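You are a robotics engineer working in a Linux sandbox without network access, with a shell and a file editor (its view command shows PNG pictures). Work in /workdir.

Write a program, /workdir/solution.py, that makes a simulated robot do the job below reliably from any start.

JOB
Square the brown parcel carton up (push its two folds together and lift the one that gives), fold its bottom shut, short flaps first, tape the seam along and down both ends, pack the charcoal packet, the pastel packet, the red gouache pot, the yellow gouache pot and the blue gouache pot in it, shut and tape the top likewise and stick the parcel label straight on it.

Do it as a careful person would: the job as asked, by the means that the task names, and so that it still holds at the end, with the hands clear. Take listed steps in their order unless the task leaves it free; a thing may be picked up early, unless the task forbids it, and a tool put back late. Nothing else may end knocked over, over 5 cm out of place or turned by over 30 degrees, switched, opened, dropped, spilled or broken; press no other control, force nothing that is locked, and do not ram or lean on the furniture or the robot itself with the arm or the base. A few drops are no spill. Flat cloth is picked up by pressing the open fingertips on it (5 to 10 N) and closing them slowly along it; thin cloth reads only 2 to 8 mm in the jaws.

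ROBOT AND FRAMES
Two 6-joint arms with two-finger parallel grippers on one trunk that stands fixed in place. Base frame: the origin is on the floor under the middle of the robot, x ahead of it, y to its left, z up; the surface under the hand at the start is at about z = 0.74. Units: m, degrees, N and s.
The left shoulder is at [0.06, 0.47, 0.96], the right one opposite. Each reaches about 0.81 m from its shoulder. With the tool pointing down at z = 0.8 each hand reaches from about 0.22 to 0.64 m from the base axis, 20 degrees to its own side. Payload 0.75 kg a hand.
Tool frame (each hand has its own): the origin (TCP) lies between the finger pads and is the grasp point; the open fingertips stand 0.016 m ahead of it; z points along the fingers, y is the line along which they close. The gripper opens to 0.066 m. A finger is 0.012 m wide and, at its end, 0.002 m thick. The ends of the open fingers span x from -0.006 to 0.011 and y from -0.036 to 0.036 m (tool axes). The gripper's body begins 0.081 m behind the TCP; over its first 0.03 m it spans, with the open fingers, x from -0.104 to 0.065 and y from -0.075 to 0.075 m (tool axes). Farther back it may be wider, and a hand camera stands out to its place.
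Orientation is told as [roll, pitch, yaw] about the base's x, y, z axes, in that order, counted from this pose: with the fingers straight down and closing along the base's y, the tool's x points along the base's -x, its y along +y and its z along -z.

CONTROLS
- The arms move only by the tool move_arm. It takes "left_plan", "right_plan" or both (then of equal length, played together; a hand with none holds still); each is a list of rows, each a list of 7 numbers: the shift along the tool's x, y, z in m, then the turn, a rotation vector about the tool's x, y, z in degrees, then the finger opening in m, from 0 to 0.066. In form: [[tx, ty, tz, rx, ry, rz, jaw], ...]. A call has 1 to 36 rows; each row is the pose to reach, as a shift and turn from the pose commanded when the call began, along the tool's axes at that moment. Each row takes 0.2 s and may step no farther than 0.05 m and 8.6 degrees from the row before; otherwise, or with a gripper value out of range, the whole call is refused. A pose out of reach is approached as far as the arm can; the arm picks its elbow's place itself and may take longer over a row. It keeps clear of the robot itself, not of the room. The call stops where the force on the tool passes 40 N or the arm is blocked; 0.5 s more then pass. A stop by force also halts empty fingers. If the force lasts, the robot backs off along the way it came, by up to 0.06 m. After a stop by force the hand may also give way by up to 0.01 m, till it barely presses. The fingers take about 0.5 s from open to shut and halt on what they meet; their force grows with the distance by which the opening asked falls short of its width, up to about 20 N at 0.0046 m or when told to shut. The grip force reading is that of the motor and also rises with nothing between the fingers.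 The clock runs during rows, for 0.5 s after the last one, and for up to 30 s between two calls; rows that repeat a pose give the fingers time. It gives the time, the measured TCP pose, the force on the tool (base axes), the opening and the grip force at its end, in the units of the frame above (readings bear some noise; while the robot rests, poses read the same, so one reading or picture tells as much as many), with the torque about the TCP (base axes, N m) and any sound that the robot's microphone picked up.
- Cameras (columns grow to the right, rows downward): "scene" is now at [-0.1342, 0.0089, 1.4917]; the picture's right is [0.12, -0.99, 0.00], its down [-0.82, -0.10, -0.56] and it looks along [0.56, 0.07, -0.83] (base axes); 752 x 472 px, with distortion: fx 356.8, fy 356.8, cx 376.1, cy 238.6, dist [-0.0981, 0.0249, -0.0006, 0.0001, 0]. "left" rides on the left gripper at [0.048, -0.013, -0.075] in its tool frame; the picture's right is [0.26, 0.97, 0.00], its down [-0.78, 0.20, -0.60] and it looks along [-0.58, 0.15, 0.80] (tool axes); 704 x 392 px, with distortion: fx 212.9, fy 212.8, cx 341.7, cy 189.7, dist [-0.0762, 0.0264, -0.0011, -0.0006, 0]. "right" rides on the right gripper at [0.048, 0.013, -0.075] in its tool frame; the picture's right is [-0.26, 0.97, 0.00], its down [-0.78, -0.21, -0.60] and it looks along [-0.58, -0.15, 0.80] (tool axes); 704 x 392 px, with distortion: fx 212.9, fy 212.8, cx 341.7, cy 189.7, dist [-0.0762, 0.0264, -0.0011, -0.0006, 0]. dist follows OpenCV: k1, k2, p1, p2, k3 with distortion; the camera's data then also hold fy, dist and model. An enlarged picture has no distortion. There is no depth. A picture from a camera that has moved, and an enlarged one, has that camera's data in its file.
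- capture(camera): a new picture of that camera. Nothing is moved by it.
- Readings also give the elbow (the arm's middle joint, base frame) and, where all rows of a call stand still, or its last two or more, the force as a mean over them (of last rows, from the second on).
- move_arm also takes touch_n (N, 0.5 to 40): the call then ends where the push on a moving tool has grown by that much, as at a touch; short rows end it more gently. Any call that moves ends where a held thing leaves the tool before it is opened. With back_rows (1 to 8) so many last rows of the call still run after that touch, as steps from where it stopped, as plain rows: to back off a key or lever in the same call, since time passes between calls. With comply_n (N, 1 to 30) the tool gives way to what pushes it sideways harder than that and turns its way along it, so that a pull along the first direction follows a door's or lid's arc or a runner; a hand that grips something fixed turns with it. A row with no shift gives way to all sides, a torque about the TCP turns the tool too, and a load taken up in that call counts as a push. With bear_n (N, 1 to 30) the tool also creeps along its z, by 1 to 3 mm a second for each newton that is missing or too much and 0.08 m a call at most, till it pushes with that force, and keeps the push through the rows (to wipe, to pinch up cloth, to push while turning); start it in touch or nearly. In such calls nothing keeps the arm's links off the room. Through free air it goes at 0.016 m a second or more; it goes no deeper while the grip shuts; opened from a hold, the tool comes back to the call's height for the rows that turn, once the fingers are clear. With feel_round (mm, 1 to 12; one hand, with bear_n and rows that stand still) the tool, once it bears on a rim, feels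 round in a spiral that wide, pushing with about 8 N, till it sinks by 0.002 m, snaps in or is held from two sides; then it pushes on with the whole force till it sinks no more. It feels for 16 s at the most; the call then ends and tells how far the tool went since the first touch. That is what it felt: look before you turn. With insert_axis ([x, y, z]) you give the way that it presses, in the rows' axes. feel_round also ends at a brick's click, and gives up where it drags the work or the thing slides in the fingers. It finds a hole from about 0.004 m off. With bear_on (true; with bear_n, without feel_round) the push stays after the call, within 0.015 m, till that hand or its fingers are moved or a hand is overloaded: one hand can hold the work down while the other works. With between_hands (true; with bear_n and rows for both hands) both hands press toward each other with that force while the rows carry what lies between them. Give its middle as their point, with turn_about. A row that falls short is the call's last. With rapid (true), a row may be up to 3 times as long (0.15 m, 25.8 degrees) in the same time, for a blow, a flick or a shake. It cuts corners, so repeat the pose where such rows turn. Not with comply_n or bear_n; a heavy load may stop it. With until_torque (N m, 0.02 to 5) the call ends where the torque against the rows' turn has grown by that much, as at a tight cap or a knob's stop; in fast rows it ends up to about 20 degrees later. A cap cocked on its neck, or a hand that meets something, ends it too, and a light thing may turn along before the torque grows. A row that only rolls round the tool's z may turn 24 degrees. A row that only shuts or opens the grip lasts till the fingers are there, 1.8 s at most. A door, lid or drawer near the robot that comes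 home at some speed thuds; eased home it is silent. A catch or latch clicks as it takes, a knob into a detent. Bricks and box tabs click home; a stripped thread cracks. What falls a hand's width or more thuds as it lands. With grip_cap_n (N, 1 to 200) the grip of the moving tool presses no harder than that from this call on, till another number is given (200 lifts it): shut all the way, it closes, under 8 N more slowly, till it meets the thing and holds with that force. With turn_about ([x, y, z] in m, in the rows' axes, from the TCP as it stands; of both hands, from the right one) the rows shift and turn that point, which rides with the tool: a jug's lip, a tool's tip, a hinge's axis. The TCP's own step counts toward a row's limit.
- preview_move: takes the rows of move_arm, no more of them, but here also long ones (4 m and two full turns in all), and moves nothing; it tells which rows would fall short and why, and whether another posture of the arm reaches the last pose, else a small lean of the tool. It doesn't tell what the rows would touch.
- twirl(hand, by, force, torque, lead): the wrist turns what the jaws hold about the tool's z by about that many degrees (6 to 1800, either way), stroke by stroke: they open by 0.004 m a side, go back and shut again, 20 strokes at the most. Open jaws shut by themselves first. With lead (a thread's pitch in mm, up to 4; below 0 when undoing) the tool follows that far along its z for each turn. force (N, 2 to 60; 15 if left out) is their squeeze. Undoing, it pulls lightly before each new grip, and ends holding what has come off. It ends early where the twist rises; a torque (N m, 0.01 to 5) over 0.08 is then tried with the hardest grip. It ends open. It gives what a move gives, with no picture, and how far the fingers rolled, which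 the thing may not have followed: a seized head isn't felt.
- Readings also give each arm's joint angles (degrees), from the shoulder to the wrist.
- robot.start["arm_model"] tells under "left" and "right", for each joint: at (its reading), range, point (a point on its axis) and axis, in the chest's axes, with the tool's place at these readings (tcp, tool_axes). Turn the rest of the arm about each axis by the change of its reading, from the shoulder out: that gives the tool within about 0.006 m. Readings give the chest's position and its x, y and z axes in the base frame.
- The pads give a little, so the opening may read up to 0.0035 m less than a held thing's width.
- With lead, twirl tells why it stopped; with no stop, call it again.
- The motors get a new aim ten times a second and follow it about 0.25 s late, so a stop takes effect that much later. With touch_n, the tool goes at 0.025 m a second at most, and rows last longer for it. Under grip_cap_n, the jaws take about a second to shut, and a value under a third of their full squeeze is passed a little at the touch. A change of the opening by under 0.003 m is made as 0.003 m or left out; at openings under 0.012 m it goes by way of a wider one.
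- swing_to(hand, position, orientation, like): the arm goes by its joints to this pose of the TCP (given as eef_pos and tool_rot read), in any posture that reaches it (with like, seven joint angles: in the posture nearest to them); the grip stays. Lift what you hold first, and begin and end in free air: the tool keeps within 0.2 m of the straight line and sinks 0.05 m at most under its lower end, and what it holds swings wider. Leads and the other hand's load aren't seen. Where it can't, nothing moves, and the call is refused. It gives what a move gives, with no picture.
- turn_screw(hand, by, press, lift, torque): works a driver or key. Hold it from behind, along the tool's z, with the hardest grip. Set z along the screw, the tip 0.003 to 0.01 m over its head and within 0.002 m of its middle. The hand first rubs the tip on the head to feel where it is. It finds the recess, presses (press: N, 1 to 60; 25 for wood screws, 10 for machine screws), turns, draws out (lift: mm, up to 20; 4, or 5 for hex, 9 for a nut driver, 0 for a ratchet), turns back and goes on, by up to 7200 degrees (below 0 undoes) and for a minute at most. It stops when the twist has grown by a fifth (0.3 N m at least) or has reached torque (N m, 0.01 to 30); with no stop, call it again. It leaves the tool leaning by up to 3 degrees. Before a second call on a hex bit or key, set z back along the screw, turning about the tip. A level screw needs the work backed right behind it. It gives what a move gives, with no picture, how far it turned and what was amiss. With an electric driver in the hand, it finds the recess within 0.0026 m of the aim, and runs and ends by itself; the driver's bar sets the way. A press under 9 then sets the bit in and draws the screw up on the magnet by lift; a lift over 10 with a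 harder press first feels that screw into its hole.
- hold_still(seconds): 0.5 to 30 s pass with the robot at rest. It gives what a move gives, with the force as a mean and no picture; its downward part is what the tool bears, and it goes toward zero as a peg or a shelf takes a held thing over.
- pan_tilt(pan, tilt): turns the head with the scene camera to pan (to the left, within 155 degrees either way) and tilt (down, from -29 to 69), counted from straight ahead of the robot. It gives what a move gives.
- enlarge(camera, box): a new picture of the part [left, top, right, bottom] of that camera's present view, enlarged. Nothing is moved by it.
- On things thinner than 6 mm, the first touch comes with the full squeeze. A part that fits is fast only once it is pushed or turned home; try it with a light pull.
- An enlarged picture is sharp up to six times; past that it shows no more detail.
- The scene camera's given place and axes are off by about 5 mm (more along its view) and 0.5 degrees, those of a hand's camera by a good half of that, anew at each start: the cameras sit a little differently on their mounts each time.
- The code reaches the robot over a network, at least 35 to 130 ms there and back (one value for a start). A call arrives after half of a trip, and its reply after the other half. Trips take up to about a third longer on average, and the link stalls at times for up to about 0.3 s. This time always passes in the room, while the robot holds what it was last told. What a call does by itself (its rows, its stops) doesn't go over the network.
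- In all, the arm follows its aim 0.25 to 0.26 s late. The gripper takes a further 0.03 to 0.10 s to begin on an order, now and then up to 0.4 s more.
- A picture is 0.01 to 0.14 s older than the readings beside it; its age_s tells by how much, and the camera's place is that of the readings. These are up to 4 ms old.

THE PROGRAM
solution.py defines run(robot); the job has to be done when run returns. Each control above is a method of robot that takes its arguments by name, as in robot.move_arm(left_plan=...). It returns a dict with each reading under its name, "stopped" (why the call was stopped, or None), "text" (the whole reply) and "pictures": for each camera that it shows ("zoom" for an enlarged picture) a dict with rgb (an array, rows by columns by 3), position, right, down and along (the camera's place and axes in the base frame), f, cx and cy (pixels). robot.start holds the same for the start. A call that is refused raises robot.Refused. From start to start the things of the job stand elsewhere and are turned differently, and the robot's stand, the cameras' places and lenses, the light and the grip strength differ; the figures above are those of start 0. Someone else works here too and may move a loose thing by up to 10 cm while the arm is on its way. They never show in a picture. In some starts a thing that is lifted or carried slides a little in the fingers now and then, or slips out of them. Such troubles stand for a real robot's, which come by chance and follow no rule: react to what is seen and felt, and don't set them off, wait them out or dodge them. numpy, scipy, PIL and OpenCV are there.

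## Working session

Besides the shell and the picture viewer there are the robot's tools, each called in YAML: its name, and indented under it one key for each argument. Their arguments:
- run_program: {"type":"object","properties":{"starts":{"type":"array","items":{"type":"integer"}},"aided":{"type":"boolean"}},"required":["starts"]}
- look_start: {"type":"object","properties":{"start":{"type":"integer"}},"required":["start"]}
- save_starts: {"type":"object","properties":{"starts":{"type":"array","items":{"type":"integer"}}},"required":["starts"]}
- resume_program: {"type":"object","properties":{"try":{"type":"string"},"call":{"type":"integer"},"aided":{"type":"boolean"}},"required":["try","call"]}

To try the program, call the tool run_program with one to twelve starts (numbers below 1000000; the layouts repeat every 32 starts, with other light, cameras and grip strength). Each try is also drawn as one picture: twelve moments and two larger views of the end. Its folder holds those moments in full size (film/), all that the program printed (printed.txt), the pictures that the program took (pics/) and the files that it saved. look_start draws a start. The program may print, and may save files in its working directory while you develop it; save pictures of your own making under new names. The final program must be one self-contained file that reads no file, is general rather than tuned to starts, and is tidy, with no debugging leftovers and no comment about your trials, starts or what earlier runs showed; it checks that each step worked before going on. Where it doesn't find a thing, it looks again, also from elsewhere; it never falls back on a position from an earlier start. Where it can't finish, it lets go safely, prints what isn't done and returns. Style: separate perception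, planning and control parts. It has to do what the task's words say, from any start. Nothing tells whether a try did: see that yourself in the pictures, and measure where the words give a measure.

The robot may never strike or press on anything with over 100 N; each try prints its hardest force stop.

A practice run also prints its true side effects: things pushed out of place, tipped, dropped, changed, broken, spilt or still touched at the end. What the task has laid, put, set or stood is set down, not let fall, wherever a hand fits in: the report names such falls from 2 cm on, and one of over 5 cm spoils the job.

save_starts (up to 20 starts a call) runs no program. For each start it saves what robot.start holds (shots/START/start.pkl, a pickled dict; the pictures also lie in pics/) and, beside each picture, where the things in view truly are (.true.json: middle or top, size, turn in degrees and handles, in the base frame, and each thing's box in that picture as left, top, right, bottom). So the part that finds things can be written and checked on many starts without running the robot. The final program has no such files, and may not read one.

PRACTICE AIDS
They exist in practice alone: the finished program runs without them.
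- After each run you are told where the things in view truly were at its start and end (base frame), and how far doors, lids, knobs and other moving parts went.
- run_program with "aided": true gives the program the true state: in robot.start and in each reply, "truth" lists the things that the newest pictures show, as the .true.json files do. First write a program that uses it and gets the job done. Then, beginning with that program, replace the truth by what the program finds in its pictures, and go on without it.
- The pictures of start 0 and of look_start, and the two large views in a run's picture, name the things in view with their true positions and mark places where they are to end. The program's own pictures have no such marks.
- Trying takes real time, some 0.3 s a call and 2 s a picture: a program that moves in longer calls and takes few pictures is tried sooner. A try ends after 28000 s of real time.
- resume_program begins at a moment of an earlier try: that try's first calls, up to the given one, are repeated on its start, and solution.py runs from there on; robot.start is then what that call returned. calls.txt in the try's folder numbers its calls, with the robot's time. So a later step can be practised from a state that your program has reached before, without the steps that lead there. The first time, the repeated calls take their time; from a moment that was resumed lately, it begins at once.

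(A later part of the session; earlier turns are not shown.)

```bash
cd /workdir && wc dev/src/*.py && cat dev/src/c_view.py
```

```text
   160    664   5179 dev/src/a_base.py
   374   2077  17916 dev/src/b_control.py
   624   3526  30873 dev/src/c_view.py
   491   3119  22849 dev/src/d_plan.py
   682   3209  34476 dev/src/e_job.py
  2331  12595 111293 total


# ======================================================================================
# Perception: pictures and shapes in them
# ======================================================================================

def ramp(values, low, high):
    """-1 below the low value, 1 above the high one."""
    return np.clip((values - low) / (high - low) * 2 - 1, -1, 1)


def all_of(*scores):
    return np.minimum.reduce(scores)


class View:
    """An undistorted picture. Its hues count from that of the table, which takes out the colour cast."""

    def __init__(self, picture, mount=np.eye(4), table_hue=(0.0, 0.0)):
        axes = np.column_stack([picture["right"], picture["down"], picture["along"]])
        self.told = pose(picture["position"], axes)
        self.camera = self.told @ mount
        self.focal, self.centre = picture["f"], np.array([picture["cx"], picture["cy"]])
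        self.rgb = cv2.GaussianBlur(picture["rgb"].astype(np.float32), (0, 0), 0.8)
        logs = np.log(self.rgb + 4)
        self.light = logs.mean(axis=2)
        self.red = logs[..., 0] - logs[..., 1] - np.float32(table_hue[0])
        self.yellow = logs[..., 1] - logs[..., 2] - np.float32(table_hue[1])
        self.seen = np.ones(self.light.shape, bool)

    def hide(self, solids):
        """Sets aside what these dark solids may cover."""
        coloured = (np.maximum.reduce([brown(self), red(self), orange(self)]) > 0.5) | (
            (table_green(self) > 0.5) & (self.light > table_light(self) - 0.3))
        self.seen &= (self.mask(solids) == 0) | coloured

    def only_seen(self, evidence):
        return (evidence * self.seen).astype(np.float32)

    def project(self, points):
        local = place(invert(self.camera), points)
        return self.centre + self.focal * local[..., :2] / local[..., 2:]

    def on_level(self, pixels, height):
        """Where the rays through pixels meet a level plane."""
        flat = (np.asarray(pixels, float) - self.centre) / self.focal
        rays = np.concatenate([flat, np.ones_like(flat[..., :1])], axis=-1) @ self.camera[:3, :3].T
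        return self.camera[:3, 3] + rays * (height - self.camera[2, 3]) / rays[..., 2:]

    def scale(self, point):
        """Pixels per metre at a point."""
        return self.focal / place(invert(self.camera), point)[2]

    def mask(self, solids, margin=0):
        """The pixels covered by convex solids, each given by its corners, and so many more all round."""
        mask = np.zeros(self.light.shape, np.uint8)
        for corners in solids:
            pixels = np.clip(self.project(corners), -4000, 4000)
            cv2.fillConvexPoly(mask, cv2.convexHull(np.round(pixels * 16).astype(np.int32)), 1, cv2.LINE_8, 4)
        return cv2.dilate(mask, np.ones((2 * margin + 1,) * 2, np.uint8)) if margin else mask

    def sample(self, image, points):
        pixels = self.project(points)
        return map_coordinates(image, [pixels[..., 1], pixels[..., 0]], order=1, cval=0.0)


def grey(view):
    return all_of(ramp(-view.yellow, 0.04, 0.12), ramp(-np.abs(view.red - 0.08), -0.26, -0.16),
                  ramp(view.yellow, -0.55, -0.42))


def table_green(view):
    return all_of(ramp(-view.red, -0.14, -0.04), ramp(view.red, -0.26, -0.16), ramp(view.yellow, -0.26, -0.16))


def brown(view):
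    return all_of(ramp(view.red, 0.11, 0.21), ramp(view.yellow - view.red, -0.48, -0.36),
                  ramp(-view.yellow, -0.46, -0.36), ramp(view.yellow, -0.12, -0.02))


def card(view):
    """Brown, or greyer where the table's light falls on it. The orange of tape speaks neither for nor against it."""
    greyer = all_of(ramp(view.red - 0.3 * view.yellow, 0.05, 0.11), ramp(view.yellow - view.red, -0.48, -0.36),
                    ramp(-view.yellow, -0.46, -0.36), ramp(view.yellow, -0.1, -0.02))
    return np.maximum.reduce([brown(view), greyer, np.minimum(orange(view), 0)])


def red(view):
    return all_of(ramp(view.red - view.yellow, 0.36, 0.52), ramp(view.red, 0.3, 0.4))


def orange(view):
    return all_of(ramp(view.red + view.yellow, 0.75, 0.95), ramp(view.yellow, 0.2, 0.3))


def yellow(view):
    return all_of(ramp(view.yellow, 0.2, 0.3), ramp(view.yellow - view.red, -0.06, 0.06))


def blue(view):
    return ramp(-view.yellow, 0.36, 0.5)


def green(view):
    return all_of(ramp(0.5 * np.maximum(view.yellow, 0) - view.red, 0.14, 0.26), ramp(-view.red, -0.06, 0.02))


def table_light(view):
    bare = (table_green(view) > 0) & view.seen
    return float(np.median(view.light[bare] if bare.sum() > 500 else view.light))


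def black(view):
    """Dark or neutral, as a black thing with a white label is."""
    dark = all_of(ramp(table_light(view) - view.light, 0.6, 1.0), ramp(-np.hypot(view.red, view.yellow), -0.42, -0.3))
    return np.maximum(grey(view), dark)


def white(view):
    """Bright paper, with the print on it filled in."""
    light = cv2.morphologyEx(view.light, cv2.MORPH_CLOSE, np.ones((9, 9), np.uint8))
    return all_of(ramp(light - table_light(view), 0.05, 0.45), ramp(-cv2.medianBlur(view.yellow, 5), -0.02, 0.06))


def paper(view, sheet):
    """What has the colour that the picture shows amid a sheet with the given corners."""
    light = cv2.morphologyEx(view.light, cv2.MORPH_CLOSE, np.ones((9, 9), np.uint8))
    middle = view.mask([(sheet + sheet.mean(axis=0)) / 2]) > 0
    channels = (cv2.medianBlur(view.red, 5), cv2.medianBlur(view.yellow, 5), 0.25 * light)
    return ramp(-np.linalg.norm([channel - np.median(channel[middle]) for channel in channels], axis=0), -0.16, -0.07)


def among_goods(colour):
    """Evidence for a coloured thing. Wood speaks against it, the table and other colours a little, print not at all."""
    def evidence(view):
        others = np.maximum.reduce([other(view) for other in (red, yellow, blue, green, table_green)])
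        against = np.maximum(np.minimum(brown(view), -grey(view)), 0.4 * np.minimum(others, -grey(view)))
        own = colour(view)
        return np.where(own > 0, own, -np.maximum(against, 0))

    return evidence


def taken_in(view, evidence, solids):
    return cv2.sumElems(cv2.multiply(evidence, view.mask(solids), dtype=cv2.CV_32F))[0]


def refine(view, evidence, solids_at, start, steps):
    """The parameters for which a model's outline takes in the most evidence."""
    def cost(change):
        return -taken_in(view, evidence, solids_at(start + change * steps))

    start, steps = np.asarray(start, float), np.asarray(steps, float)
    change = np.zeros(len(start))
    for size in (1.0, 0.4):
        simplex = change + size * np.vstack([np.zeros(len(start)), np.eye(len(start))])
        change = minimize(cost, change, method="Nelder-Mead",
                          options={"initial_simplex": simplex, "xatol": 0.03, "fatol": np.inf}).x
    return start + change * steps


def agreement(view, evidence, solids):
    """The share of a model that is in view, and the shares of that part which speak for and against it."""
    mask = view.mask(solids) > 0
    area = max(cv2.contourArea(cv2.convexHull(view.project(corners).astype(np.float32))) for corners in solids)
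    shown = evidence[mask & view.seen]
    count = max(len(shown), 1)
    return count / max(mask.sum(), area, 1), (shown > 0.2).sum() / count, (shown < -0.2).sum() / count


def search(view, evidence, solids, height, centre, reach, yaws, cell=0.004):
    """The x, y and yaw at which the plan of the solids best matches the evidence on a level plane."""
    half = int(max(np.linalg.norm(corners[:, :2], axis=1).max() for corners in solids) / cell) + 4
    count = int(reach / cell)
    steps = np.arange(-count - half, count + half + 1) * cell
    grid = np.stack(np.broadcast_arrays(centre[0] + steps, centre[1] + steps[:, None], height), axis=-1)
    plan = np.where(np.abs(grid[..., 1]) < TABLE_HALF_WIDTH, view.sample(evidence, grid), -0.5).astype(np.float32)
    found = []
    for yaw in yaws:
        inside = np.zeros((2 * half + 1,) * 2, np.float32)
        for corners in solids:
            cells = np.round((corners @ turn(Z, yaw).T)[:, :2] / cell + half).astype(np.int32)
            cv2.fillConvexPoly(inside, cv2.convexHull(cells), 1)
        ring = cv2.dilate(inside, np.ones((7, 7), np.uint8)) - inside
        scores = cv2.matchTemplate(plan, inside - 0.5 * ring, cv2.TM_CCORR)
        _, best, _, (column, row) = cv2.minMaxLoc(scores)
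        found.append((best, centre[0] + (column - count) * cell, centre[1] + (row - count) * cell, yaw))
    return np.array(max(found)[1:])


@dataclass(frozen=True, eq=False)
class Thing:
    """Something that lies on a level surface: its convex solids, with the origin at its foot."""
    name: str
    solids: tuple
    colour: object
    foot: float
    yaws: range

    @property
    def size(self):
        return np.ptp(np.vstack(self.solids), axis=0)

    def at(self, frame):
        return [place(frame, corners) for corners in self.solids]


def packet(name, length, height, colour):
    return Thing(name, (block((-length / 2, length / 2), (-0.0225, 0.0225), (0, height)),), colour, BOARD_Z,
                 range(-90, 90, 6))


def pot(name, colour):
    return Thing(name, (drum(0, 0, 0.021, (0, 0.036)), drum(0, 0, 0.019, (0.036, 0.052))), among_goods(colour), BOARD_Z,
                 range(1))


def wedge(half_length, half_width):
    """A part of the flat carton, which stands a little off the table toward its right fold."""
    across = (-half_width, half_width)
    return np.vstack([block((-half_length,), across, (0.0, 0.008)), block((half_length,), across, (0.006, 0.014)),
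                      block((WIDTH - FLAT_HALF,), across, (0.0, 0.014))])


GOODS = (packet("charcoal packet", 0.14, 0.024, black), packet("pastel packet", 0.085, 0.022, among_goods(green)),
         pot("red gouache pot", red), pot("yellow gouache pot", yellow), pot("blue gouache pot", blue))
FLAT_CARTON = Thing("carton", (wedge(FLAT_HALF + 0.002, WALL / 2), wedge(FLAT_HALF - 0.003, WALL / 2 + FLAP)),
                    brown, TABLE_Z, range(-180, 0, 4))
GUN = Thing("tape gun", (block((-0.153, -0.033), (-0.0255, -0.0055), (0.014, 0.044)), drum(0.036, 0.0085, 0.037, (0.054,))),
            red, TABLE_Z, range(-180, 180, 5))
LABEL = Thing("label", (block((-LABEL_LENGTH / 2, LABEL_LENGTH / 2), (-LABEL_WIDTH / 2, LABEL_WIDTH / 2), (0,)),),
              white, TABLE_Z + LABEL_Z, range(-90, 90, 5))


GUN_COLOURED = (GUN.solids[0], drum(*GUN_ROLL[:2], ROLL_RADIUS, (0.006, 0.054)),
                np.vstack([drum(*GUN_ROLLER[:2], ROLLER_RADIUS + 0.001, (0.006, 0.054)), block((0.075,), (0.045,), (0.006, 0.054))]))


def gun_grip(hang=GUN_HANG, slide=GUN_SLIDE):
    """The hand's pose in the gun's frame, with the gun swung down in the jaws."""
    return pose(GUN_HOLD + [slide, 0.0, GUN_Z - 0.004], turn(Y, -hang) @ rolled(DOWN, 180))


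def label_grip(across=0.0, skew=0.0):
    """The hand's pose in the frame of the label's held end; the fingers come aslant from the right."""
    axes = tool_axes(turn(Z, 45) @ X, Z)
    return level(0.0, across, 0.0, skew) @ pose(-axes @ FINGERTIP, axes)


def hanging_label(tool, error, across, skew):
    """Corners of the label in a hand, whose place is in error by so much toward the label's free end."""
    sheet = block((LABEL_FREE - LABEL_LENGTH, LABEL_FREE), (-LABEL_WIDTH / 2, LABEL_WIDTH / 2), (0.0,))
    return place(tool @ invert(label_grip(across, skew)), sheet @ turn(Y, LABEL_DROOP).T + error * turn(Y, -LABEL_BEND) @ X)


def rim_share(view, score, solids):
    """The share of the pixels just outside a model that have a positive score."""
    rim = (view.mask(solids, 7) > view.mask(solids, 2)) & view.seen
    return (score[rim] > 0.2).sum() / max(rim.sum(), 1)


def locate(view, thing, near, reach):
    """The frame of a thing near a place, or None if the picture does not show it."""
    evidence = view.only_seen(thing.colour(view))
    top = thing.foot + np.vstack(thing.solids)[:, 2].max()
    found = search(view, evidence, thing.solids, top - 0.3 * thing.size[2], near, reach, thing.yaws)
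    for foot in (thing.foot, TABLE_Z):
        found = refine(view, evidence, lambda guess: thing.at(level(*guess[:2], foot, guess[2])),
                       found, [0.006, 0.006, 4.0 * (len(thing.yaws) > 1)])
        frame = level(*found[:2], foot, found[2])
        if foot != BOARD_Z or rim_share(view, table_green(view), thing.at(frame)) < 0.8:
            break
    shown, for_it, against_it = agreement(view, evidence, thing.at(frame))
    stands_out = rim_share(view, evidence, thing.at(frame)) < 0.55
    return frame if stands_out and shown > 0.45 and for_it > 0.42 and against_it < 0.25 else None


def fit_carton(view, evidence, model, start, bends):
    """The model that best fits a carton that may have been moved; its parameters are x, y, yaw and some angles."""
    changes = block(np.linspace(-0.09, 0.09, 7), np.linspace(-0.09, 0.09, 7), (-15, 0, 15))
    found = max(start + np.pad(changes, ((0, 0), (0, len(bends)))),
                key=lambda guess: taken_in(view, evidence, model(guess).solids()))
    for steps in ([0.02, 0.02, 8, *np.multiply(bends, 0.3)], [0.006, 0.006, 2, *bends]):
        found = refine(view, evidence, lambda guess: model(guess).solids(), found, steps)
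    return model(found)


@dataclass(frozen=True)
class Tube:
    """The carton lying on a long wall, with its walls at an angle to each other and its far flaps shut or straight."""
    x: float
    y: float
    yaw: float
    angle: float
    shut: bool = False

    @classmethod
    def of(cls, flat, angle):
        """The flat carton, opened to an angle."""
        return cls(*place(flat, (cos_sin(angle)[0] - 1) * WIDTH / 2 * X)[:2], yaw_of(flat), angle)

    @property
    def frame(self):
        height = TABLE_Z + CARD + cos_sin(self.angle)[1] * WIDTH / 2
        return pose([self.x, self.y, height], turn(Z, self.yaw) @ turn(X, 90))

    @property
    def flat(self):
        """The frame that it has when it is pressed flat."""
        return level(self.x, self.y, TABLE_Z, self.yaw) @ pose((1 - cos_sin(self.angle)[0]) * WIDTH / 2 * X)

    def solids(self):
        cos, sin = cos_sin(self.angle)
        corners = block((-END + 0.001, END - 0.001), (-1, 1), (-LID if self.shut else -WALL / 2 - FLAP, WALL / 2 + FLAP))
        corners[:, :2] = corners[:, :1] * [1, 0] + corners[:, 1:2] * [cos * WIDTH / 2, sin * WIDTH / 2 + CARD]
        return [place(self.frame, corners)]

    def fitted(self, view, evidence):
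        return fit_carton(view, evidence, lambda guess: Tube(*guess, self.shut), [self.x, self.y, self.yaw, self.angle],
                          [0 if self.shut else 8])


@dataclass(frozen=True)
class Carton:
    """The standing carton, and by how much its upper flaps are folded in."""
< truncated lines 333-354 >
...rton(level(*guess[:2], self.frame[2, 3], guess[2]), self.short, tuple(guess[3:]))

        return fit_carton(view, evidence, carton, [*self.frame[:2, 3], yaw_of(self.frame), *self.long],
                          [6 * (angle < 80) for angle in self.long])


def taped(view, carton, spot):
    """Whether a spot on the seam's line differs in colour from the card beside it; None if it is not in view."""
    def colour(across):
        points = place(carton, np.add(spot, across * Y) + block((-0.002, 0, 0.002), (-0.008, 0, 0.008), (0,)))
        seen = view.sample(view.seen.astype(np.float32), points).min() > 0.5
        return np.median([view.sample(hue, points) for hue in (view.red, view.yellow)], axis=1) if seen else None

    on, *beside = map(colour, (0.0, -0.044, 0.044))
    contrasts = [np.linalg.norm(on - bare) for bare in beside if bare is not None and on is not None]
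    print('%.2f' % min(contrasts, default=9), end=' ')
    return bool(min(contrasts) > 0.05) if contrasts else None


class Room:
    """How far places on the table are from anything that is not bare table."""
    CELL, CORNER = 0.004, np.array([0.15, -0.6])

    def __init__(self, view, leaving):
        rows, columns = np.indices((160, 300))
        grid = np.dstack([self.CORNER + self.CELL * np.dstack([rows, columns]), np.full(rows.shape, TABLE_Z)])
        gone = view.mask(leaving, 6) > 0
        taken = view.sample(((table_green(view) < 0) & view.seen & ~gone).astype(float), grid) > 0.5
        taken = cv2.morphologyEx(taken.astype(np.uint8), cv2.MORPH_OPEN, np.ones((3, 3), np.uint8))
        self.distance = self.CELL * (cv2.distanceTransform(1 - taken, cv2.DIST_L2, 5)
                                     - cv2.distanceTransform(taken, cv2.DIST_L2, 5))

    def around(self, points):
        """The least distance of the points; below zero where they are in something."""
        cells = (points[:, :2] - self.CORNER) / self.CELL
        return map_coordinates(self.distance, cells.T, order=1, mode="nearest").min()


# ======================================================================================
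# Perception: the robot itself
# ======================================================================================

DECK = block((0.0, 0.19), (-0.7, 0.7), (0.835,))
HAND_SOLIDS = (block((-0.035, 0.035), (-0.08, 0.08), (-0.19, -0.078)),
               block((-0.108, 0.0), (-0.04, 0.04), (-0.14, -0.078)),
               block((0.0, 0.075), (-0.035, 0.035), (-0.13, -0.06)))
SURVEY_POSTURES = np.array([[37, 41, 75, 25, 69, -149], [53, 34, 61, 61, 83, -159], [33, 34, 112, 94, 92, -144],
                            [58, 40, 67, 47, 68, -79], [31, 33, 90, 65, 61, -9], [52, 36, 83, 86, 26, 45],
                            [40, 19, 115, 78, 39, 58], [48, 24, 77, 21, 83, 19]], float)
MOUNT_SPREAD = np.array([0.0035, 0.0035, 0.006, 0.4, 0.4, 0.4])
OFFSET_SPREAD = np.array([1.0, 0.8, 0.8, 2.5, 2.5, 2.0])


def finger(side, width, length=0.02, margin=0.0):
    """Corners of the end of a finger, in the tool frame."""
    def section(back):
        half, thickness = 0.0052 + 0.24 * back + margin, min(0.0015 + 0.5 * back, 0.028) + margin
        return block((-half, half), side * (width / 2 + np.array([0.0003 - margin, thickness])), (margin - back,))

    return np.vstack([section(0.0), section(min(length, 0.05)), section(length)]) + FINGERTIP


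def robot_solids(hand, joints, width):
    tool, points, _ = chain(hand, joints)
    solids = [place(tool, corners) for corners in HAND_SOLIDS]
    solids += [place(tool, finger(side, width, 0.095, 0.003)) for side in (-1, 1)]
    ends = [points[0], points[2], points[4], backed(tool, 0.15)[:3, 3]]
    cube = block(*[(-0.035, 0.035)] * 3)
    return solids + [np.vstack([first + cube, second + cube]) for first, second in zip(ends, ends[1:])]


def find_fingertips(view, tool, width):
    """Pairs of a point in the tool frame and its pixel, for each fingertip that stands out."""
    darkest, ground = np.percentile(view.rgb[..., 1], [5, 75])
    dark = np.maximum(ramp((ground - view.rgb[..., 1]) / (ground - darkest + 1), 0.3, 0.7),
                      ramp(-view.yellow, 0.06, 0.2)).astype(np.float32)
    reach, play, rim = (np.array([0.035, 0.004, 0.004]) * view.scale(tool[:3, 3])).astype(int)
    masks = [view.mask([place(tool, finger(side, width))]) for side in (-1, 1)]
    both = masks[0] | masks[1]
    left, top, wide, high = cv2.boundingRect(cv2.dilate(both, np.ones((2 * rim + 1,) * 2, np.uint8)))
    window = np.pad(dark, reach)[top:top + high + 2 * reach, left:left + wide + 2 * reach]
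    rows, columns = np.indices(dark.shape)
    scores = []
    for side, mask in zip((-1, 1), masks):
        end, root = view.project(place(tool, FINGERTIP + [[0, side * width / 2, 0], [0, side * width / 2, -0.018]]))
        ahead = (columns - root[0]) * (end - root)[0] + (rows - root[1]) * (end - root)[1] > 0
        ring = cv2.dilate(mask, cv2.getStructuringElement(cv2.MORPH_ELLIPSE, (2 * rim + 1,) * 2)) > both
        template = ((mask.astype(np.float32) - ring) * ahead)[top:top + high, left:left + wide]
        scores.append(cv2.matchTemplate(window, template / (np.abs(template).sum() + 1), cv2.TM_CCORR))
    column, row = cv2.minMaxLoc((scores[0] + scores[1])[play:-play, play:-play])[3]
    found = []
    for side, score in zip((-1, 1), scores):
        _, best, _, spot = cv2.minMaxLoc(score[row:row + 2 * play + 1, column:column + 2 * play + 1])
        point = FINGERTIP + [0, side * width / 2, -0.004]
        if best > 0.6:
            found.append((point, view.project(place(tool, point)) + np.add(spot, (column, row)) - reach))
    return found


class Calibration:
    """Finds the scene camera's mounting error and the errors of the joint readings from the fingertips."""

    def __init__(self):
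        self.sightings, self.touches = [], []
        self.mount, self.offset = self._unpack(np.zeros(18))

    @staticmethod
    def _unpack(values):
        shift, tilt = np.split(values[:6] * MOUNT_SPREAD, 2)
        return (pose(shift, Rotation.from_rotvec(tilt, degrees=True).as_matrix()),
                dict(zip(HANDS, values[6:].reshape(2, 6) * OFFSET_SPREAD)))

    def _misfits(self, values):
        mount, offset = self._unpack(values)
        misfits = []
        for hand, told, point, camera, slope in self.sightings:
            spot = place(invert(camera @ mount) @ corrected(hand, *told, offset[hand]), point)
            misfits += list(spot[:2] - slope * spot[2])
        for hand, told, corners, height in self.touches:
            misfits.append(place(corrected(hand, *told, offset[hand]), corners)[:, 2].min() - height)
        return np.r_[np.array(misfits) / 0.0008, values]

    def solve(self):
        """Returns the typical misfit that is left."""
        result = least_squares(self._misfits, np.zeros(18), loss="soft_l1")
        self.mount, self.offset = self._unpack(result.x)
        return 0.0008 * np.median(np.abs(result.fun[:-18]))


# ======================================================================================
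# Perception: looking
# ======================================================================================

HEAD_TILT = 56


class Eyes:
    """Takes the pictures, and finds things in them."""

    def __init__(self, arms):
        self.arms = arms
        self.calibration = Calibration()
        self.table_hue = (0.0, 0.0)
        self.lens = None
        self.backdrop = None

    def turn_head(self, pan):
        self.arms.call("pan_tilt", pan=pan, tilt=HEAD_TILT)
        self.lens = self.arms.call("capture", camera="scene")["pictures"]["scene"]

    def look(self, point, radius):
        """An enlarged picture that shows at least so much on every side of a point."""
        whole = View(self.lens)
        flat = (whole.project(point) - whole.centre) / whole.focal
        pixel = whole.centre + whole.focal * flat * (1 + self.lens.get("dist", [0])[0] * min(flat @ flat, 1.5))
        size = np.array(whole.light.shape[::-1])
        half = size * min(radius * whole.scale(point) / size[1], 0.5)
        pixel = np.clip(pixel, half, size - half)
        reply = self.arms.call("enlarge", camera="scene", box=np.r_[pixel - half, pixel + half].astype(int).tolist())
        view = View(reply["pictures"]["zoom"], self.calibration.mount, self.table_hue)
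        view.hide([DECK] + [corners for hand in HANDS
                            for corners in robot_solids(hand, self.arms.joints(hand), self.arms.width(hand))])
        return view

    def look_from(self, hand):
        """The middle of what a hand's camera sees."""
        picture = self.arms.call("enlarge", camera=hand, box=[140, 80, 560, 314])["pictures"]["zoom"]
        tool, told = self.arms.measured(hand), View(picture).told
        view = View(picture, invert(told) @ tool @ invert(self.arms.told(hand)[0]) @ told, self.table_hue)
        view.seen &= view.mask([place(tool, finger(side, self.arms.width(hand), 0.06, 0.002)) for side in (-1, 1)]) == 0
        keep('hand', picture, self.arms, mount=invert(told) @ view.camera, hue=self.table_hue)
        return view

    def learn_table_hue(self):
        self.table_hue = (0.0, 0.0)
        view = self.look(np.array([0.65, 0.15, TABLE_Z]), 0.25)
        spots = block(np.linspace(0.55, 0.85, 30), np.linspace(-0.05, 0.4, 30), (TABLE_Z,))
        self.table_hue = tuple(np.median(view.sample(hue, spots)) for hue in (view.red, view.yellow))

    def sight_fingertips(self, hand):
        tool = self.arms.measured(hand)
        view = self.look(tool[:3, 3], 0.08)
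        found = find_fingertips(view, tool, self.arms.width(hand))
        self.calibration.sightings += [(hand, self.arms.told(hand), point, view.told, (pixel - view.centre) / view.focal)
                                       for point, pixel in found]
        return len(found)

    def update_calibration(self):
        misfit = self.calibration.solve()
        for hand in HANDS:
            self.arms.set_offset(hand, self.calibration.offset[hand])
        return misfit

    def spot(self, thing, near, reach):
        """One look for a thing within a distance of a place."""
        centre = np.array([near[0], near[1], thing.foot])
        return locate(self.look(centre, reach + 0.55 * thing.size.max()), thing, near, reach)

    def insist(self, name, attempt):
        """What an attempt to see something gives. Failing a first look it looks wider, then from other places."""
        found = attempt(0.0)
        if found is None:
            for hand in self.arms.free_hands():
                self.arms.park(hand)
            found = attempt(0.1)
        for pan in (25, -25):
            if found is None:
                self.turn_head(pan)
                found = attempt(0.2)
                self.turn_head(0)
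        if found is None:
            raise Trouble(f"the {name} is not to be seen")
        return found

    def find(self, thing, near, reach=0.11):
        return self.insist(thing.name, lambda wider: self.spot(thing, near, reach + wider))

    def room(self, leaving):
        """The free room on the table once the given solids have left it."""
        return Room(self.look(np.array([0.42, 0.0, TABLE_Z]), 0.33), leaving)

    def learn_backdrop(self, carton):
        """Notes what looks like card beside the carton, which has the given solids."""
        view = self.look(np.array([0.5, 0.0, TABLE_Z]), 0.6)
        alike = cv2.dilate((card(view) > -0.5).astype(np.uint8), np.ones((3, 3), np.uint8))
        self.backdrop = view, (alike > view.mask(carton, 6)).astype(np.float32)

    def carton(self, *expected, wider=0.0, behind=()):
        """The carton as it is seen, in the likeliest of the given states, or None if none fits about there."""
        view = self.look(expected[0].frame[:3, 3], 0.3 + wider / 2)
        whole, alike = self.backdrop
        table = view.on_level(np.dstack(np.indices(view.seen.shape)[::-1]), TABLE_Z)
        view.seen &= (whole.sample(alike, table) < 0.5) & (view.mask(behind, 6) == 0)
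        evidence = view.only_seen(card(view))
        found = max((state.fitted(view, evidence) for state in expected),
                    key=lambda state: taken_in(view, evidence, state.solids()))
        shown, for_it, against_it = agreement(view, evidence, found.solids())
        print('   seen', type(found).__name__, mm(found.frame[:2, 3]), round(yaw_of(found.frame)), np.round(getattr(found, 'angle', None) or found.long), round(shown, 2), round(for_it, 2), round(against_it, 2), '| true', truebox())
        return found if shown > 0.3 and for_it > 0.45 and against_it < 0.27 else None

    def find_carton(self, *expected):
        return self.insist("carton", lambda wider: self.carton(*expected, wider=wider))

    def held_gun(self, before, doubt):
        """The hang and slide of the gun in the right hand, sought within a doubt of the earlier ones; None if not seen."""
        tool = self.arms.measured(RIGHT)
        view = self.look(place(tool @ invert(gun_grip()), GUN_ROLL + 0.02 * X), 0.17)
        evidence = view.only_seen(np.maximum(red(view), orange(view)))

        def solids(guess):
            return [place(tool @ invert(gun_grip(*guess)), corners) for corners in GUN_COLOURED]

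        found = refine(view, evidence, solids, before, doubt)
        shown, for_it, _ = agreement(view, evidence, solids(found))
        print('   gun', found[0].round(), mm(found[1]), round(shown, 2), round(for_it, 2), 'roller err', rollererr(tool @ invert(gun_grip(*found))))
        plausible = abs(found[0] - GUN_HANG) < 35 and abs(found[1]) < 0.03
        return found if plausible and shown > 0.5 and for_it > 0.4 else None

    def sheet(self, corners_at):
        """The shifts and the skew with which a label's model fits what is seen, or None if no label is about there."""
        expected = corners_at(np.zeros(3))
        view = self.look(expected.mean(axis=0), 0.1)
        evidence = view.only_seen(paper(view, expected))
        found = refine(view, evidence, lambda guess: [corners_at(guess)], np.zeros(3), [0.006, 0.005, 3])
        shown, for_it, _ = agreement(view, evidence, [corners_at(found)])
        rim = rim_share(view, evidence, [corners_at(found)])
        print('   label', mm(found[:2]), found[2:].round(1), round(shown, 2), round(for_it, 2), round(rim, 2))
        return found if shown > 0.5 and for_it > 0.6 and rim < 0.4 else None

    def held_label(self):
        """The right hand's pose on the label that it holds, or None if it is not seen there."""
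        found = self.sheet(lambda guess: hanging_label(self.arms.measured(RIGHT), *guess))
        return None if found is None else label_grip(*found[1:])

    def stuck_label(self, spot):
        """The frame of the label that lies about on a spot, or None if it is not seen there."""
        found = self.sheet(lambda guess: LABEL.at(spot @ level(*guess[:2], 0.0, guess[2]))[0])
        return None if found is None else spot @ level(*found[:2], 0.0, found[2])
```

```bash
cd /workdir && sed -n 1,345p dev/src/e_job.py
```

```text
# ======================================================================================
# The job
# ======================================================================================

WORK_AREA = {FLAT_CARTON: ([0.37, 0.03], 0.17), GUN: ([0.38, -0.27], 0.16), LABEL: ([0.42, -0.42], 0.15),
             **{good: ([0.41, 0.41], 0.2) for good in GOODS}}
ATTEMPTS, TRIES = 8, 5  # of a whole step, and of a part of it


class Job:
    """Each step begins with a look, so that it can be tried again after any trouble."""

    def __init__(self, robot):
        self.arms = Arms(robot)
        self.eyes = Eyes(self.arms)
        self.gun = self.gun_home = self.gun_rest = self.hang = self.grip = self.carton = None
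        self.untaped, self.rips = {}, Counter()
        self.failures = 0

    def steps(self):
        return [("calibrating", self.calibrate),
                ("drawing the tape gun aside", self.draw_gun_aside),
                ("squaring the carton", self.square),
                ("standing it bottom up", partial(self.stand_up, standing(FOLDING_PLACE, BOTTOM_UP_Z))),
                ("shutting and taping the bottom", partial(self.seal, FOLDING_PLACE, BOTTOM_TAPING_PLACE)),
                ("tipping the carton over", self.tip_over),
                ("standing it upright", partial(self.stand_up, standing(PACKING_PLACE, UPRIGHT_Z))),
                ("spreading its flaps", partial(self.spread_long_flaps, PACKING_PLACE)),
                *[(f"packing the {good.name}", partial(self.pack, good)) for good in GOODS],
                ("shutting and taping the top", partial(self.seal, PACKING_PLACE, TOP_TAPING_PLACE)),
                ("putting the tape gun back", self.return_gun),
                ("sticking the label on", self.stick_label),
                ("pressing the label down", self.press_label)]

    def attempt(self, step):
        for self.failures in range(ATTEMPTS):
            try:
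                if self.failures:
                    self.withdraw()
                return step()
            except Trouble as trouble:
                print('  !! TROUBLE', DEV.n, trouble)
                last = trouble
                if isinstance(trouble, Slipped):
                    self.hold_gun(None)
        with suppress(Trouble):
            self.withdraw()
        raise last

    def withdraw(self):
        """Puts the gun down, lets go of the carton and takes the hands out of the way."""
        arms = self.arms
        if self.grip is not None:
            self.put_gun_down()
        arms.busy.clear()
        working = [hand for hand in HANDS if not arms.parked(hand)]
        if working:
            arms.grip({hand: min(arms.width(hand) + 0.015, JAW_OPEN) for hand in working})
        for hand in working:
            arms.move({hand: away(hand, arms.wanted(hand))})
        self.park()

    def reach(self, paths):
        """Brings hands to the start of their paths."""
        for hand, path in paths.items():
            self.arms.travel(hand, path)

    def park(self, hands=HANDS):
        for hand in hands:
            self.arms.park(hand)

    def hover(self, thing, frame, paths_for):
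        """Brings the hands near a thing, and again if it has been moved meanwhile. Gives its frame."""
        for _ in range(TRIES):
            self.reach(paths_for(frame))
            before, frame = frame, self.eyes.find(thing, frame[:2, 3])
            if close(before, frame, 0.015, 10) and not self.arms.parked(*paths_for(frame)):
                return frame
            print('  !! MOVED', thing.name, fr(before), fr(frame), tru(thing.name))
        raise Trouble(f"the {thing.name} does not stay put")

    def look_at_carton(self, *other_states):
        self.park()
        self.carton = self.eyes.find_carton(self.carton, *other_states)
        return self.carton.frame

    def go_to_carton(self, jaws, paths):
        """Brings the hands to the start of their paths, and makes sure that the carton is still there."""
        self.arms.grip(jaws)
        self.reach(paths)
        seen = self.eyes.carton(self.carton)
        if seen is not None and not close(seen.frame, self.carton.frame, 0.02, 10):
            raise Trouble("the carton has been moved")

    # Getting ready --------------------------------------------------------------------

    def calibrate(self):
        arms, eyes = self.arms, self.eyes
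        arms.grip({hand: JAW_OPEN for hand in HANDS})
        for hand in HANDS:
            arms.synchronise(hand)
            arms.glide(hand, [PARK_JOINTS])
        eyes.turn_head(0)
        eyes.learn_table_hue()
        for hand in HANDS:
            seen = 0
            for joints in SURVEY_POSTURES:
                arms.glide(hand, [joints, joints])
                seen += eyes.sight_fingertips(hand)
            arms.glide(hand, [PARK_JOINTS])
            if seen < len(SURVEY_POSTURES):
                raise Trouble(f"the {hand} fingertips are not to be seen")
        if eyes.update_calibration() > 0.002:
            raise Trouble("the camera and the arms do not agree")

    def feel_table(self, hand, tool):
        """Touches the table from just above it, and corrects the calibration by what is felt."""
        arms = self.arms
        corners = tip_corners(JAW_OPEN)
        arms.follow({hand: raised(tool, TABLE_Z + 0.002 - place(tool, corners)[:, 2].min())}, step=0.01)
        if arms.feel_down(hand) and place(arms.measured(hand), corners)[:, 2].min() < TABLE_Z + 0.0055:
            self.eyes.calibration.touches += [(hand, arms.told(hand), corners, TABLE_Z)] * 3
            self.eyes.update_calibration()
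        arms.move({hand: raised(tool, 0.015)}, step=0.01)

    def draw_gun_aside(self):
        self.gun = self.eyes.find(GUN, *WORK_AREA[GUN])
        self.gun_rest = gun_aside(self.eyes.find(LABEL, *WORK_AREA[LABEL]))
        self.draw_gun(self.gun_rest)

    def return_gun(self):
        self.bring_carton(LABELLING_PLACE, 0.02, 8)
        self.gun = self.eyes.find(GUN, self.gun[:2, 3])
        self.draw_gun(self.gun_home)

    def draw_gun(self, goal):
        """Slides the lying gun over the table."""
        self.grasp_gun(drawing_hold, FULL_GRIP, [drawing_hold(goal)])
        self.arms.follow({RIGHT: drawing_hold(goal)}, step=0.012)
        self.let_go_of_gun()
        self.gun = self.eyes.find(GUN, goal[:2, 3])
        if not close(self.gun, goal, 0.02, 12):
            raise Trouble("the gun has not come along")

    def settle_gun(self):
        """Sees to it that the gun lies at its resting place, between the carton and the label feeder."""
        self.gun = self.eyes.find(GUN, self.gun_rest[:2, 3])
        print('   gun at', fr(self.gun), 'rest', fr(self.gun_rest), tru('red tape gun'))
        if not close(self.gun, self.gun_rest, 0.014, 6):
            self.draw_gun(self.gun_rest)

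    def grasp_gun(self, hold, force, later):
        """Takes the lying gun by its handle, in a posture that also suits later poses."""
        arms = self.arms
        arms.grip({RIGHT: JAW_OPEN})
        self.gun = self.hover(GUN, self.gun, lambda gun: {RIGHT: [raised(hold(gun), 0.1), hold(gun), *later]})
        self.gun_home = self.gun if self.gun_home is None else self.gun_home
        arms.follow({RIGHT: [raised(hold(self.gun), 0.05), hold(self.gun)]}, step=0.015)
        arms.grip({RIGHT: 0.0}, force)
        if abs(arms.width(RIGHT) - HANDLE_WIDTH) > 0.005:
            raise Trouble("the gun's handle is not in the jaws")

    def let_go_of_gun(self):
        self.hold_gun(None)
        self.arms.grip({RIGHT: JAW_OPEN})
        self.arms.follow({RIGHT: raised(self.arms.wanted(RIGHT), np.clip(0.95 - self.arms.wanted(RIGHT)[2, 3], 0.02, 0.12))})
        self.arms.park(RIGHT)

    # Squaring -------------------------------------------------------------------------

    def square(self):
        if self.carton is None or self.carton.angle < 15:
            self.carton = Tube.of(self.lay_carton_ready(), 2)
        self.open_carton(self.carton.flat, max(self.carton.angle - 8, 2), FOLD_HEIGHTS[self.failures % len(FOLD_HEIGHTS)])
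        self.look_at_carton(*[Tube.of(self.carton.flat, angle) for angle in (2, 30)])
        if self.carton.angle < 55:
            raise Trouble("the carton does not stay open")

    def lay_carton_ready(self):
        """Slides the flat carton to where the fingers can get at both folds. Gives its frame."""
        arms, eyes = self.arms, self.eyes
        arms.grip({hand: JAW_OPEN for hand in HANDS})
        flat = eyes.find(FLAT_CARTON, *WORK_AREA[FLAT_CARTON])
        eyes.learn_backdrop(FLAT_CARTON.at(flat))
        goal = squaring_place(eyes.room(FLAT_CARTON.at(flat)))
        for attempt in range(TRIES):
            if close(flat, goal, 0.008 + 0.004 * attempt, 3 + attempt):
                return flat
            flat = self.hover(FLAT_CARTON, flat, lambda frame: both(on_flat_carton, [frame, frame, goal], [0.08, 0, 0]))
            arms.follow(both(on_flat_carton, [flat] * 2, [0.02, -0.004]), step=0.012)
            arms.follow(both(on_flat_carton, [goal], [-0.004]), step=0.012, angle=2)
            arms.follow(both(on_flat_carton, [goal], [0.08]))
            flat = eyes.find(FLAT_CARTON, goal[:2, 3], 0.15)
            print('flat', fr(flat), 'goal', fr(goal))
        raise Trouble("the flat carton cannot be slid into the clear")

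    def open_carton(self, flat, start, height):
        """Pushes the folds together and lifts the right one, to well beyond square for the creases to set."""
        arms, flat_still = self.arms, start < 5
        heights = {LEFT: 0.0, RIGHT: height}

        def folds(angles, squeezes=(None,)):
            return both(lambda hand, angle, squeeze: at_fold(hand, flat, angle, squeeze, heights[hand]),
                        angles, itertools.cycle(squeezes))

        def squeezed():
            return (arms.lag(RIGHT) - arms.lag(LEFT)) @ flat[:3, 0]

        beside = {hand: path[0] for hand, path in folds([start], [-0.012]).items()}
        later = folds(np.linspace(start, OVERBEND, 6))
        self.go_to_carton({hand: JAW_OPEN for hand in HANDS}, {hand: [raised(beside[hand], 0.08)] + later[hand] for hand in HANDS})
        arms.follow({hand: raised(beside[hand], 0.02) for hand in HANDS})
        for hand in HANDS if flat_still else [LEFT]:
            self.feel_table(hand, beside[hand])
        for gap in np.linspace(0.012, 0.003, 6):
            arms.follow(folds([start], [-gap]), step=0.005, hold=1)
            for hand in HANDS:
                excess = arms.measured(hand)[2, 3] - beside[hand][2, 3]
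                heights[hand] -= np.clip(excess, -0.001, 0.002) * (abs(excess) > 0.0007)
            print('   z', [float(round((arms.measured(hand)[2, 3] - beside[hand][2, 3]) * 1e3, 1)) for hand in HANDS], end='')
        arms.follow(folds([start]), step=0.005, hold=1)
        show(arms, 'pre'); angles('wall')
        angle = start
        for rising in np.array_split(np.arange(start + 2, 91, 2), 5):
            if squeezed() > (0.05 if angle < 50 else 0.03) or angle < 40 and flat_still and squeezed() < 0.012:
                break
            arms.follow(folds(rising), step=0.012)
            show(arms, 'th%d' % rising[-1]); angles('wall')
            angle = rising[-1]
        else:
            arms.follow(folds(np.arange(90, OVERBEND + 1, 5)), step=0.012)
            show(arms, 'over'); angles('wall')
            arms.wait(30)
            back = np.arange(OVERBEND - 5, 84, -5)
            arms.follow(folds(back, np.interp(back, [90, 110], [0.002, 0.007])), step=0.015)
            start = angle = 85
        if angle > start:
            arms.follow(folds(np.linspace(angle, start, 8), [0.004]), step=0.015)
        arms.follow({hand: off_fold(hand, arms.wanted(hand), flat) for hand in HANDS}, step=0.012)
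        self.carton = Tube.of(flat, 75)
        angles('wall')

    # Moving the carton ----------------------------------------------------------------

    def stand_up(self, goal):
        """Takes the lying carton by its near short flaps, squares it and stands it up."""
        if isinstance(self.carton, Tube):
            self.look_at_carton()
            lying = self.carton
            try:
                self.carry_by_flaps(standing_up(replace(lying, angle=90).frame, goal), lying.angle)
            finally:
                self.withdraw()
                self.look_at_carton(Carton(goal), lying)
        if isinstance(self.carton, Tube):
            raise Trouble("the carton is still lying")

    def carry_by_flaps(self, frames, angle=90.0):
        """Pinches both short flaps, takes the carton through the frames and leaves it there."""
        arms, carton, count = self.arms, self.carton.frame, len(frames)
        approach = both(round_short_flap, [raised(carton, 0.06), carton, carton], [angle] * 3, [0] * 3, [0.065, 0.05, 0])
        carrying = both(round_short_flap, frames, [90] * count, [0, 0] + [10] * (count - 2))
        self.go_to_carton({hand: 0.055 for hand in HANDS}, {hand: approach[hand] + carrying[hand] for hand in HANDS})
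        arms.follow(approach, step=0.02)
        arms.grip({hand: 0.0 for hand in HANDS}, GENTLE_GRIP)
        show(arms, 'pinch'); angles('wall')
        if not all(0.001 < arms.width(hand) < 0.007 for hand in HANDS):
            raise Trouble("a flap is not in the jaws")
        arms.follow(carrying, step=0.016, angle=3.5, despite_slip=True)
        show(arms, 'down'); angles('wall')
        arms.grip({hand: PUSHING_JAW for hand in HANDS})
        arms.follow(both(round_short_flap, frames[-1:], [90], [10], [0.055]))
        self.park()

    def carry_by_walls(self, hold, frames):
        """Squeezes the carton between the hands, takes it through the frames and leaves it there."""
        arms, frame = self.arms, self.carton.frame

        def holding(frames, gap):
            return both(hold.at, frames, [gap] * len(frames))

        approach = {hand: hold.way_to(hand, frame) for hand in HANDS}
        self.go_to_carton({hand: hold.jaw for hand in HANDS},
                          {hand: approach[hand] + holding(frames, 0.0)[hand] for hand in HANDS})
        arms.follow(approach)
        gap = -hold.squeeze
        arms.follow(holding([frame], gap), step=0.008, hold=1)
        for first in range(0, len(frames), 4):
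            give = (arms.lag(RIGHT) - arms.lag(LEFT)) @ frame[:3, 0] / 2
            print(DEV.n, 'carry %d gap %d give %d' % (first, gap * 1e3, give * 1e3), holdrep(arms))
            if first and give < 0.3 * hold.squeeze:
                break
            gap = np.clip(gap + give - hold.squeeze, -hold.squeeze - 0.012, -hold.squeeze + 0.004)
            arms.follow(holding(frames[first:first + 4], gap), step=0.015, angle=3.5)
            frame = frames[first:first + 4][-1]
        arms.follow(holding([frame], 0.015), step=0.012)
        arms.follow({hand: hold.way_to(hand, frame)[::-1] for hand in HANDS})
        self.park()

    def bring_carton(self, spot, distance, angle):
        """Sees to it that the standing carton is near enough to a place."""
        goal = standing(spot, self.carton.frame[2, 3])
        for attempt in range(TRIES):
            if close(self.look_at_carton(), goal, distance + 0.004 * attempt, angle + attempt):
                return
            frames = sliding(self.carton.frame, goal)
            if max(self.carton.short) < 45:
                self.carry_by_flaps([raised(frame, 0.003) for frame in frames] + [goal])
            else:
                self.carry_by_walls(sliding_hold(frames), frames)
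            self.carton = replace(self.carton, frame=goal)
        raise Trouble("the carton cannot be brought into place")

    def tip_over(self):
        if isinstance(self.carton, Carton):
            self.bring_carton(TIPPING_PLACE, 0.02, 8)
            frames = tipping(self.carton.frame)
            self.carry_by_walls(TIPPING_HOLD, frames)
            self.look_at_carton(Tube(*frames[-1][:2, 3], yaw_of(frames[-1]), 90, shut=True))
        if isinstance(self.carton, Carton):
            raise Trouble("the carton is still standing")

    # Folding --------------------------------------------------------------------------

    def seal(self, folding_place, taping_place):
        """Folds the upper flaps shut and tapes them."""
        if max(self.carton.long) > 30:
            self.look_at_carton(*self.carton.sprung())
        if max(self.carton.long) < 30:
            self.fold_short_flaps(folding_place)
            self.untaped, self.rips = {stroke: np.zeros(3) for stroke in STROKES}, Counter()
        if self.untaped:
            self.park()
            self.settle_gun()
            self.bring_carton(clear_of_gun(taping_place, self.gun), 0.012, 5)
            self.fold_long_flaps()
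            self.take_gun()
            self.tape()
            self.withdraw()
        self.inspect_tape()

    def fold_short_flaps(self, spot):
        """Bends the short flaps in well beyond level, for them to stay about level."""
```

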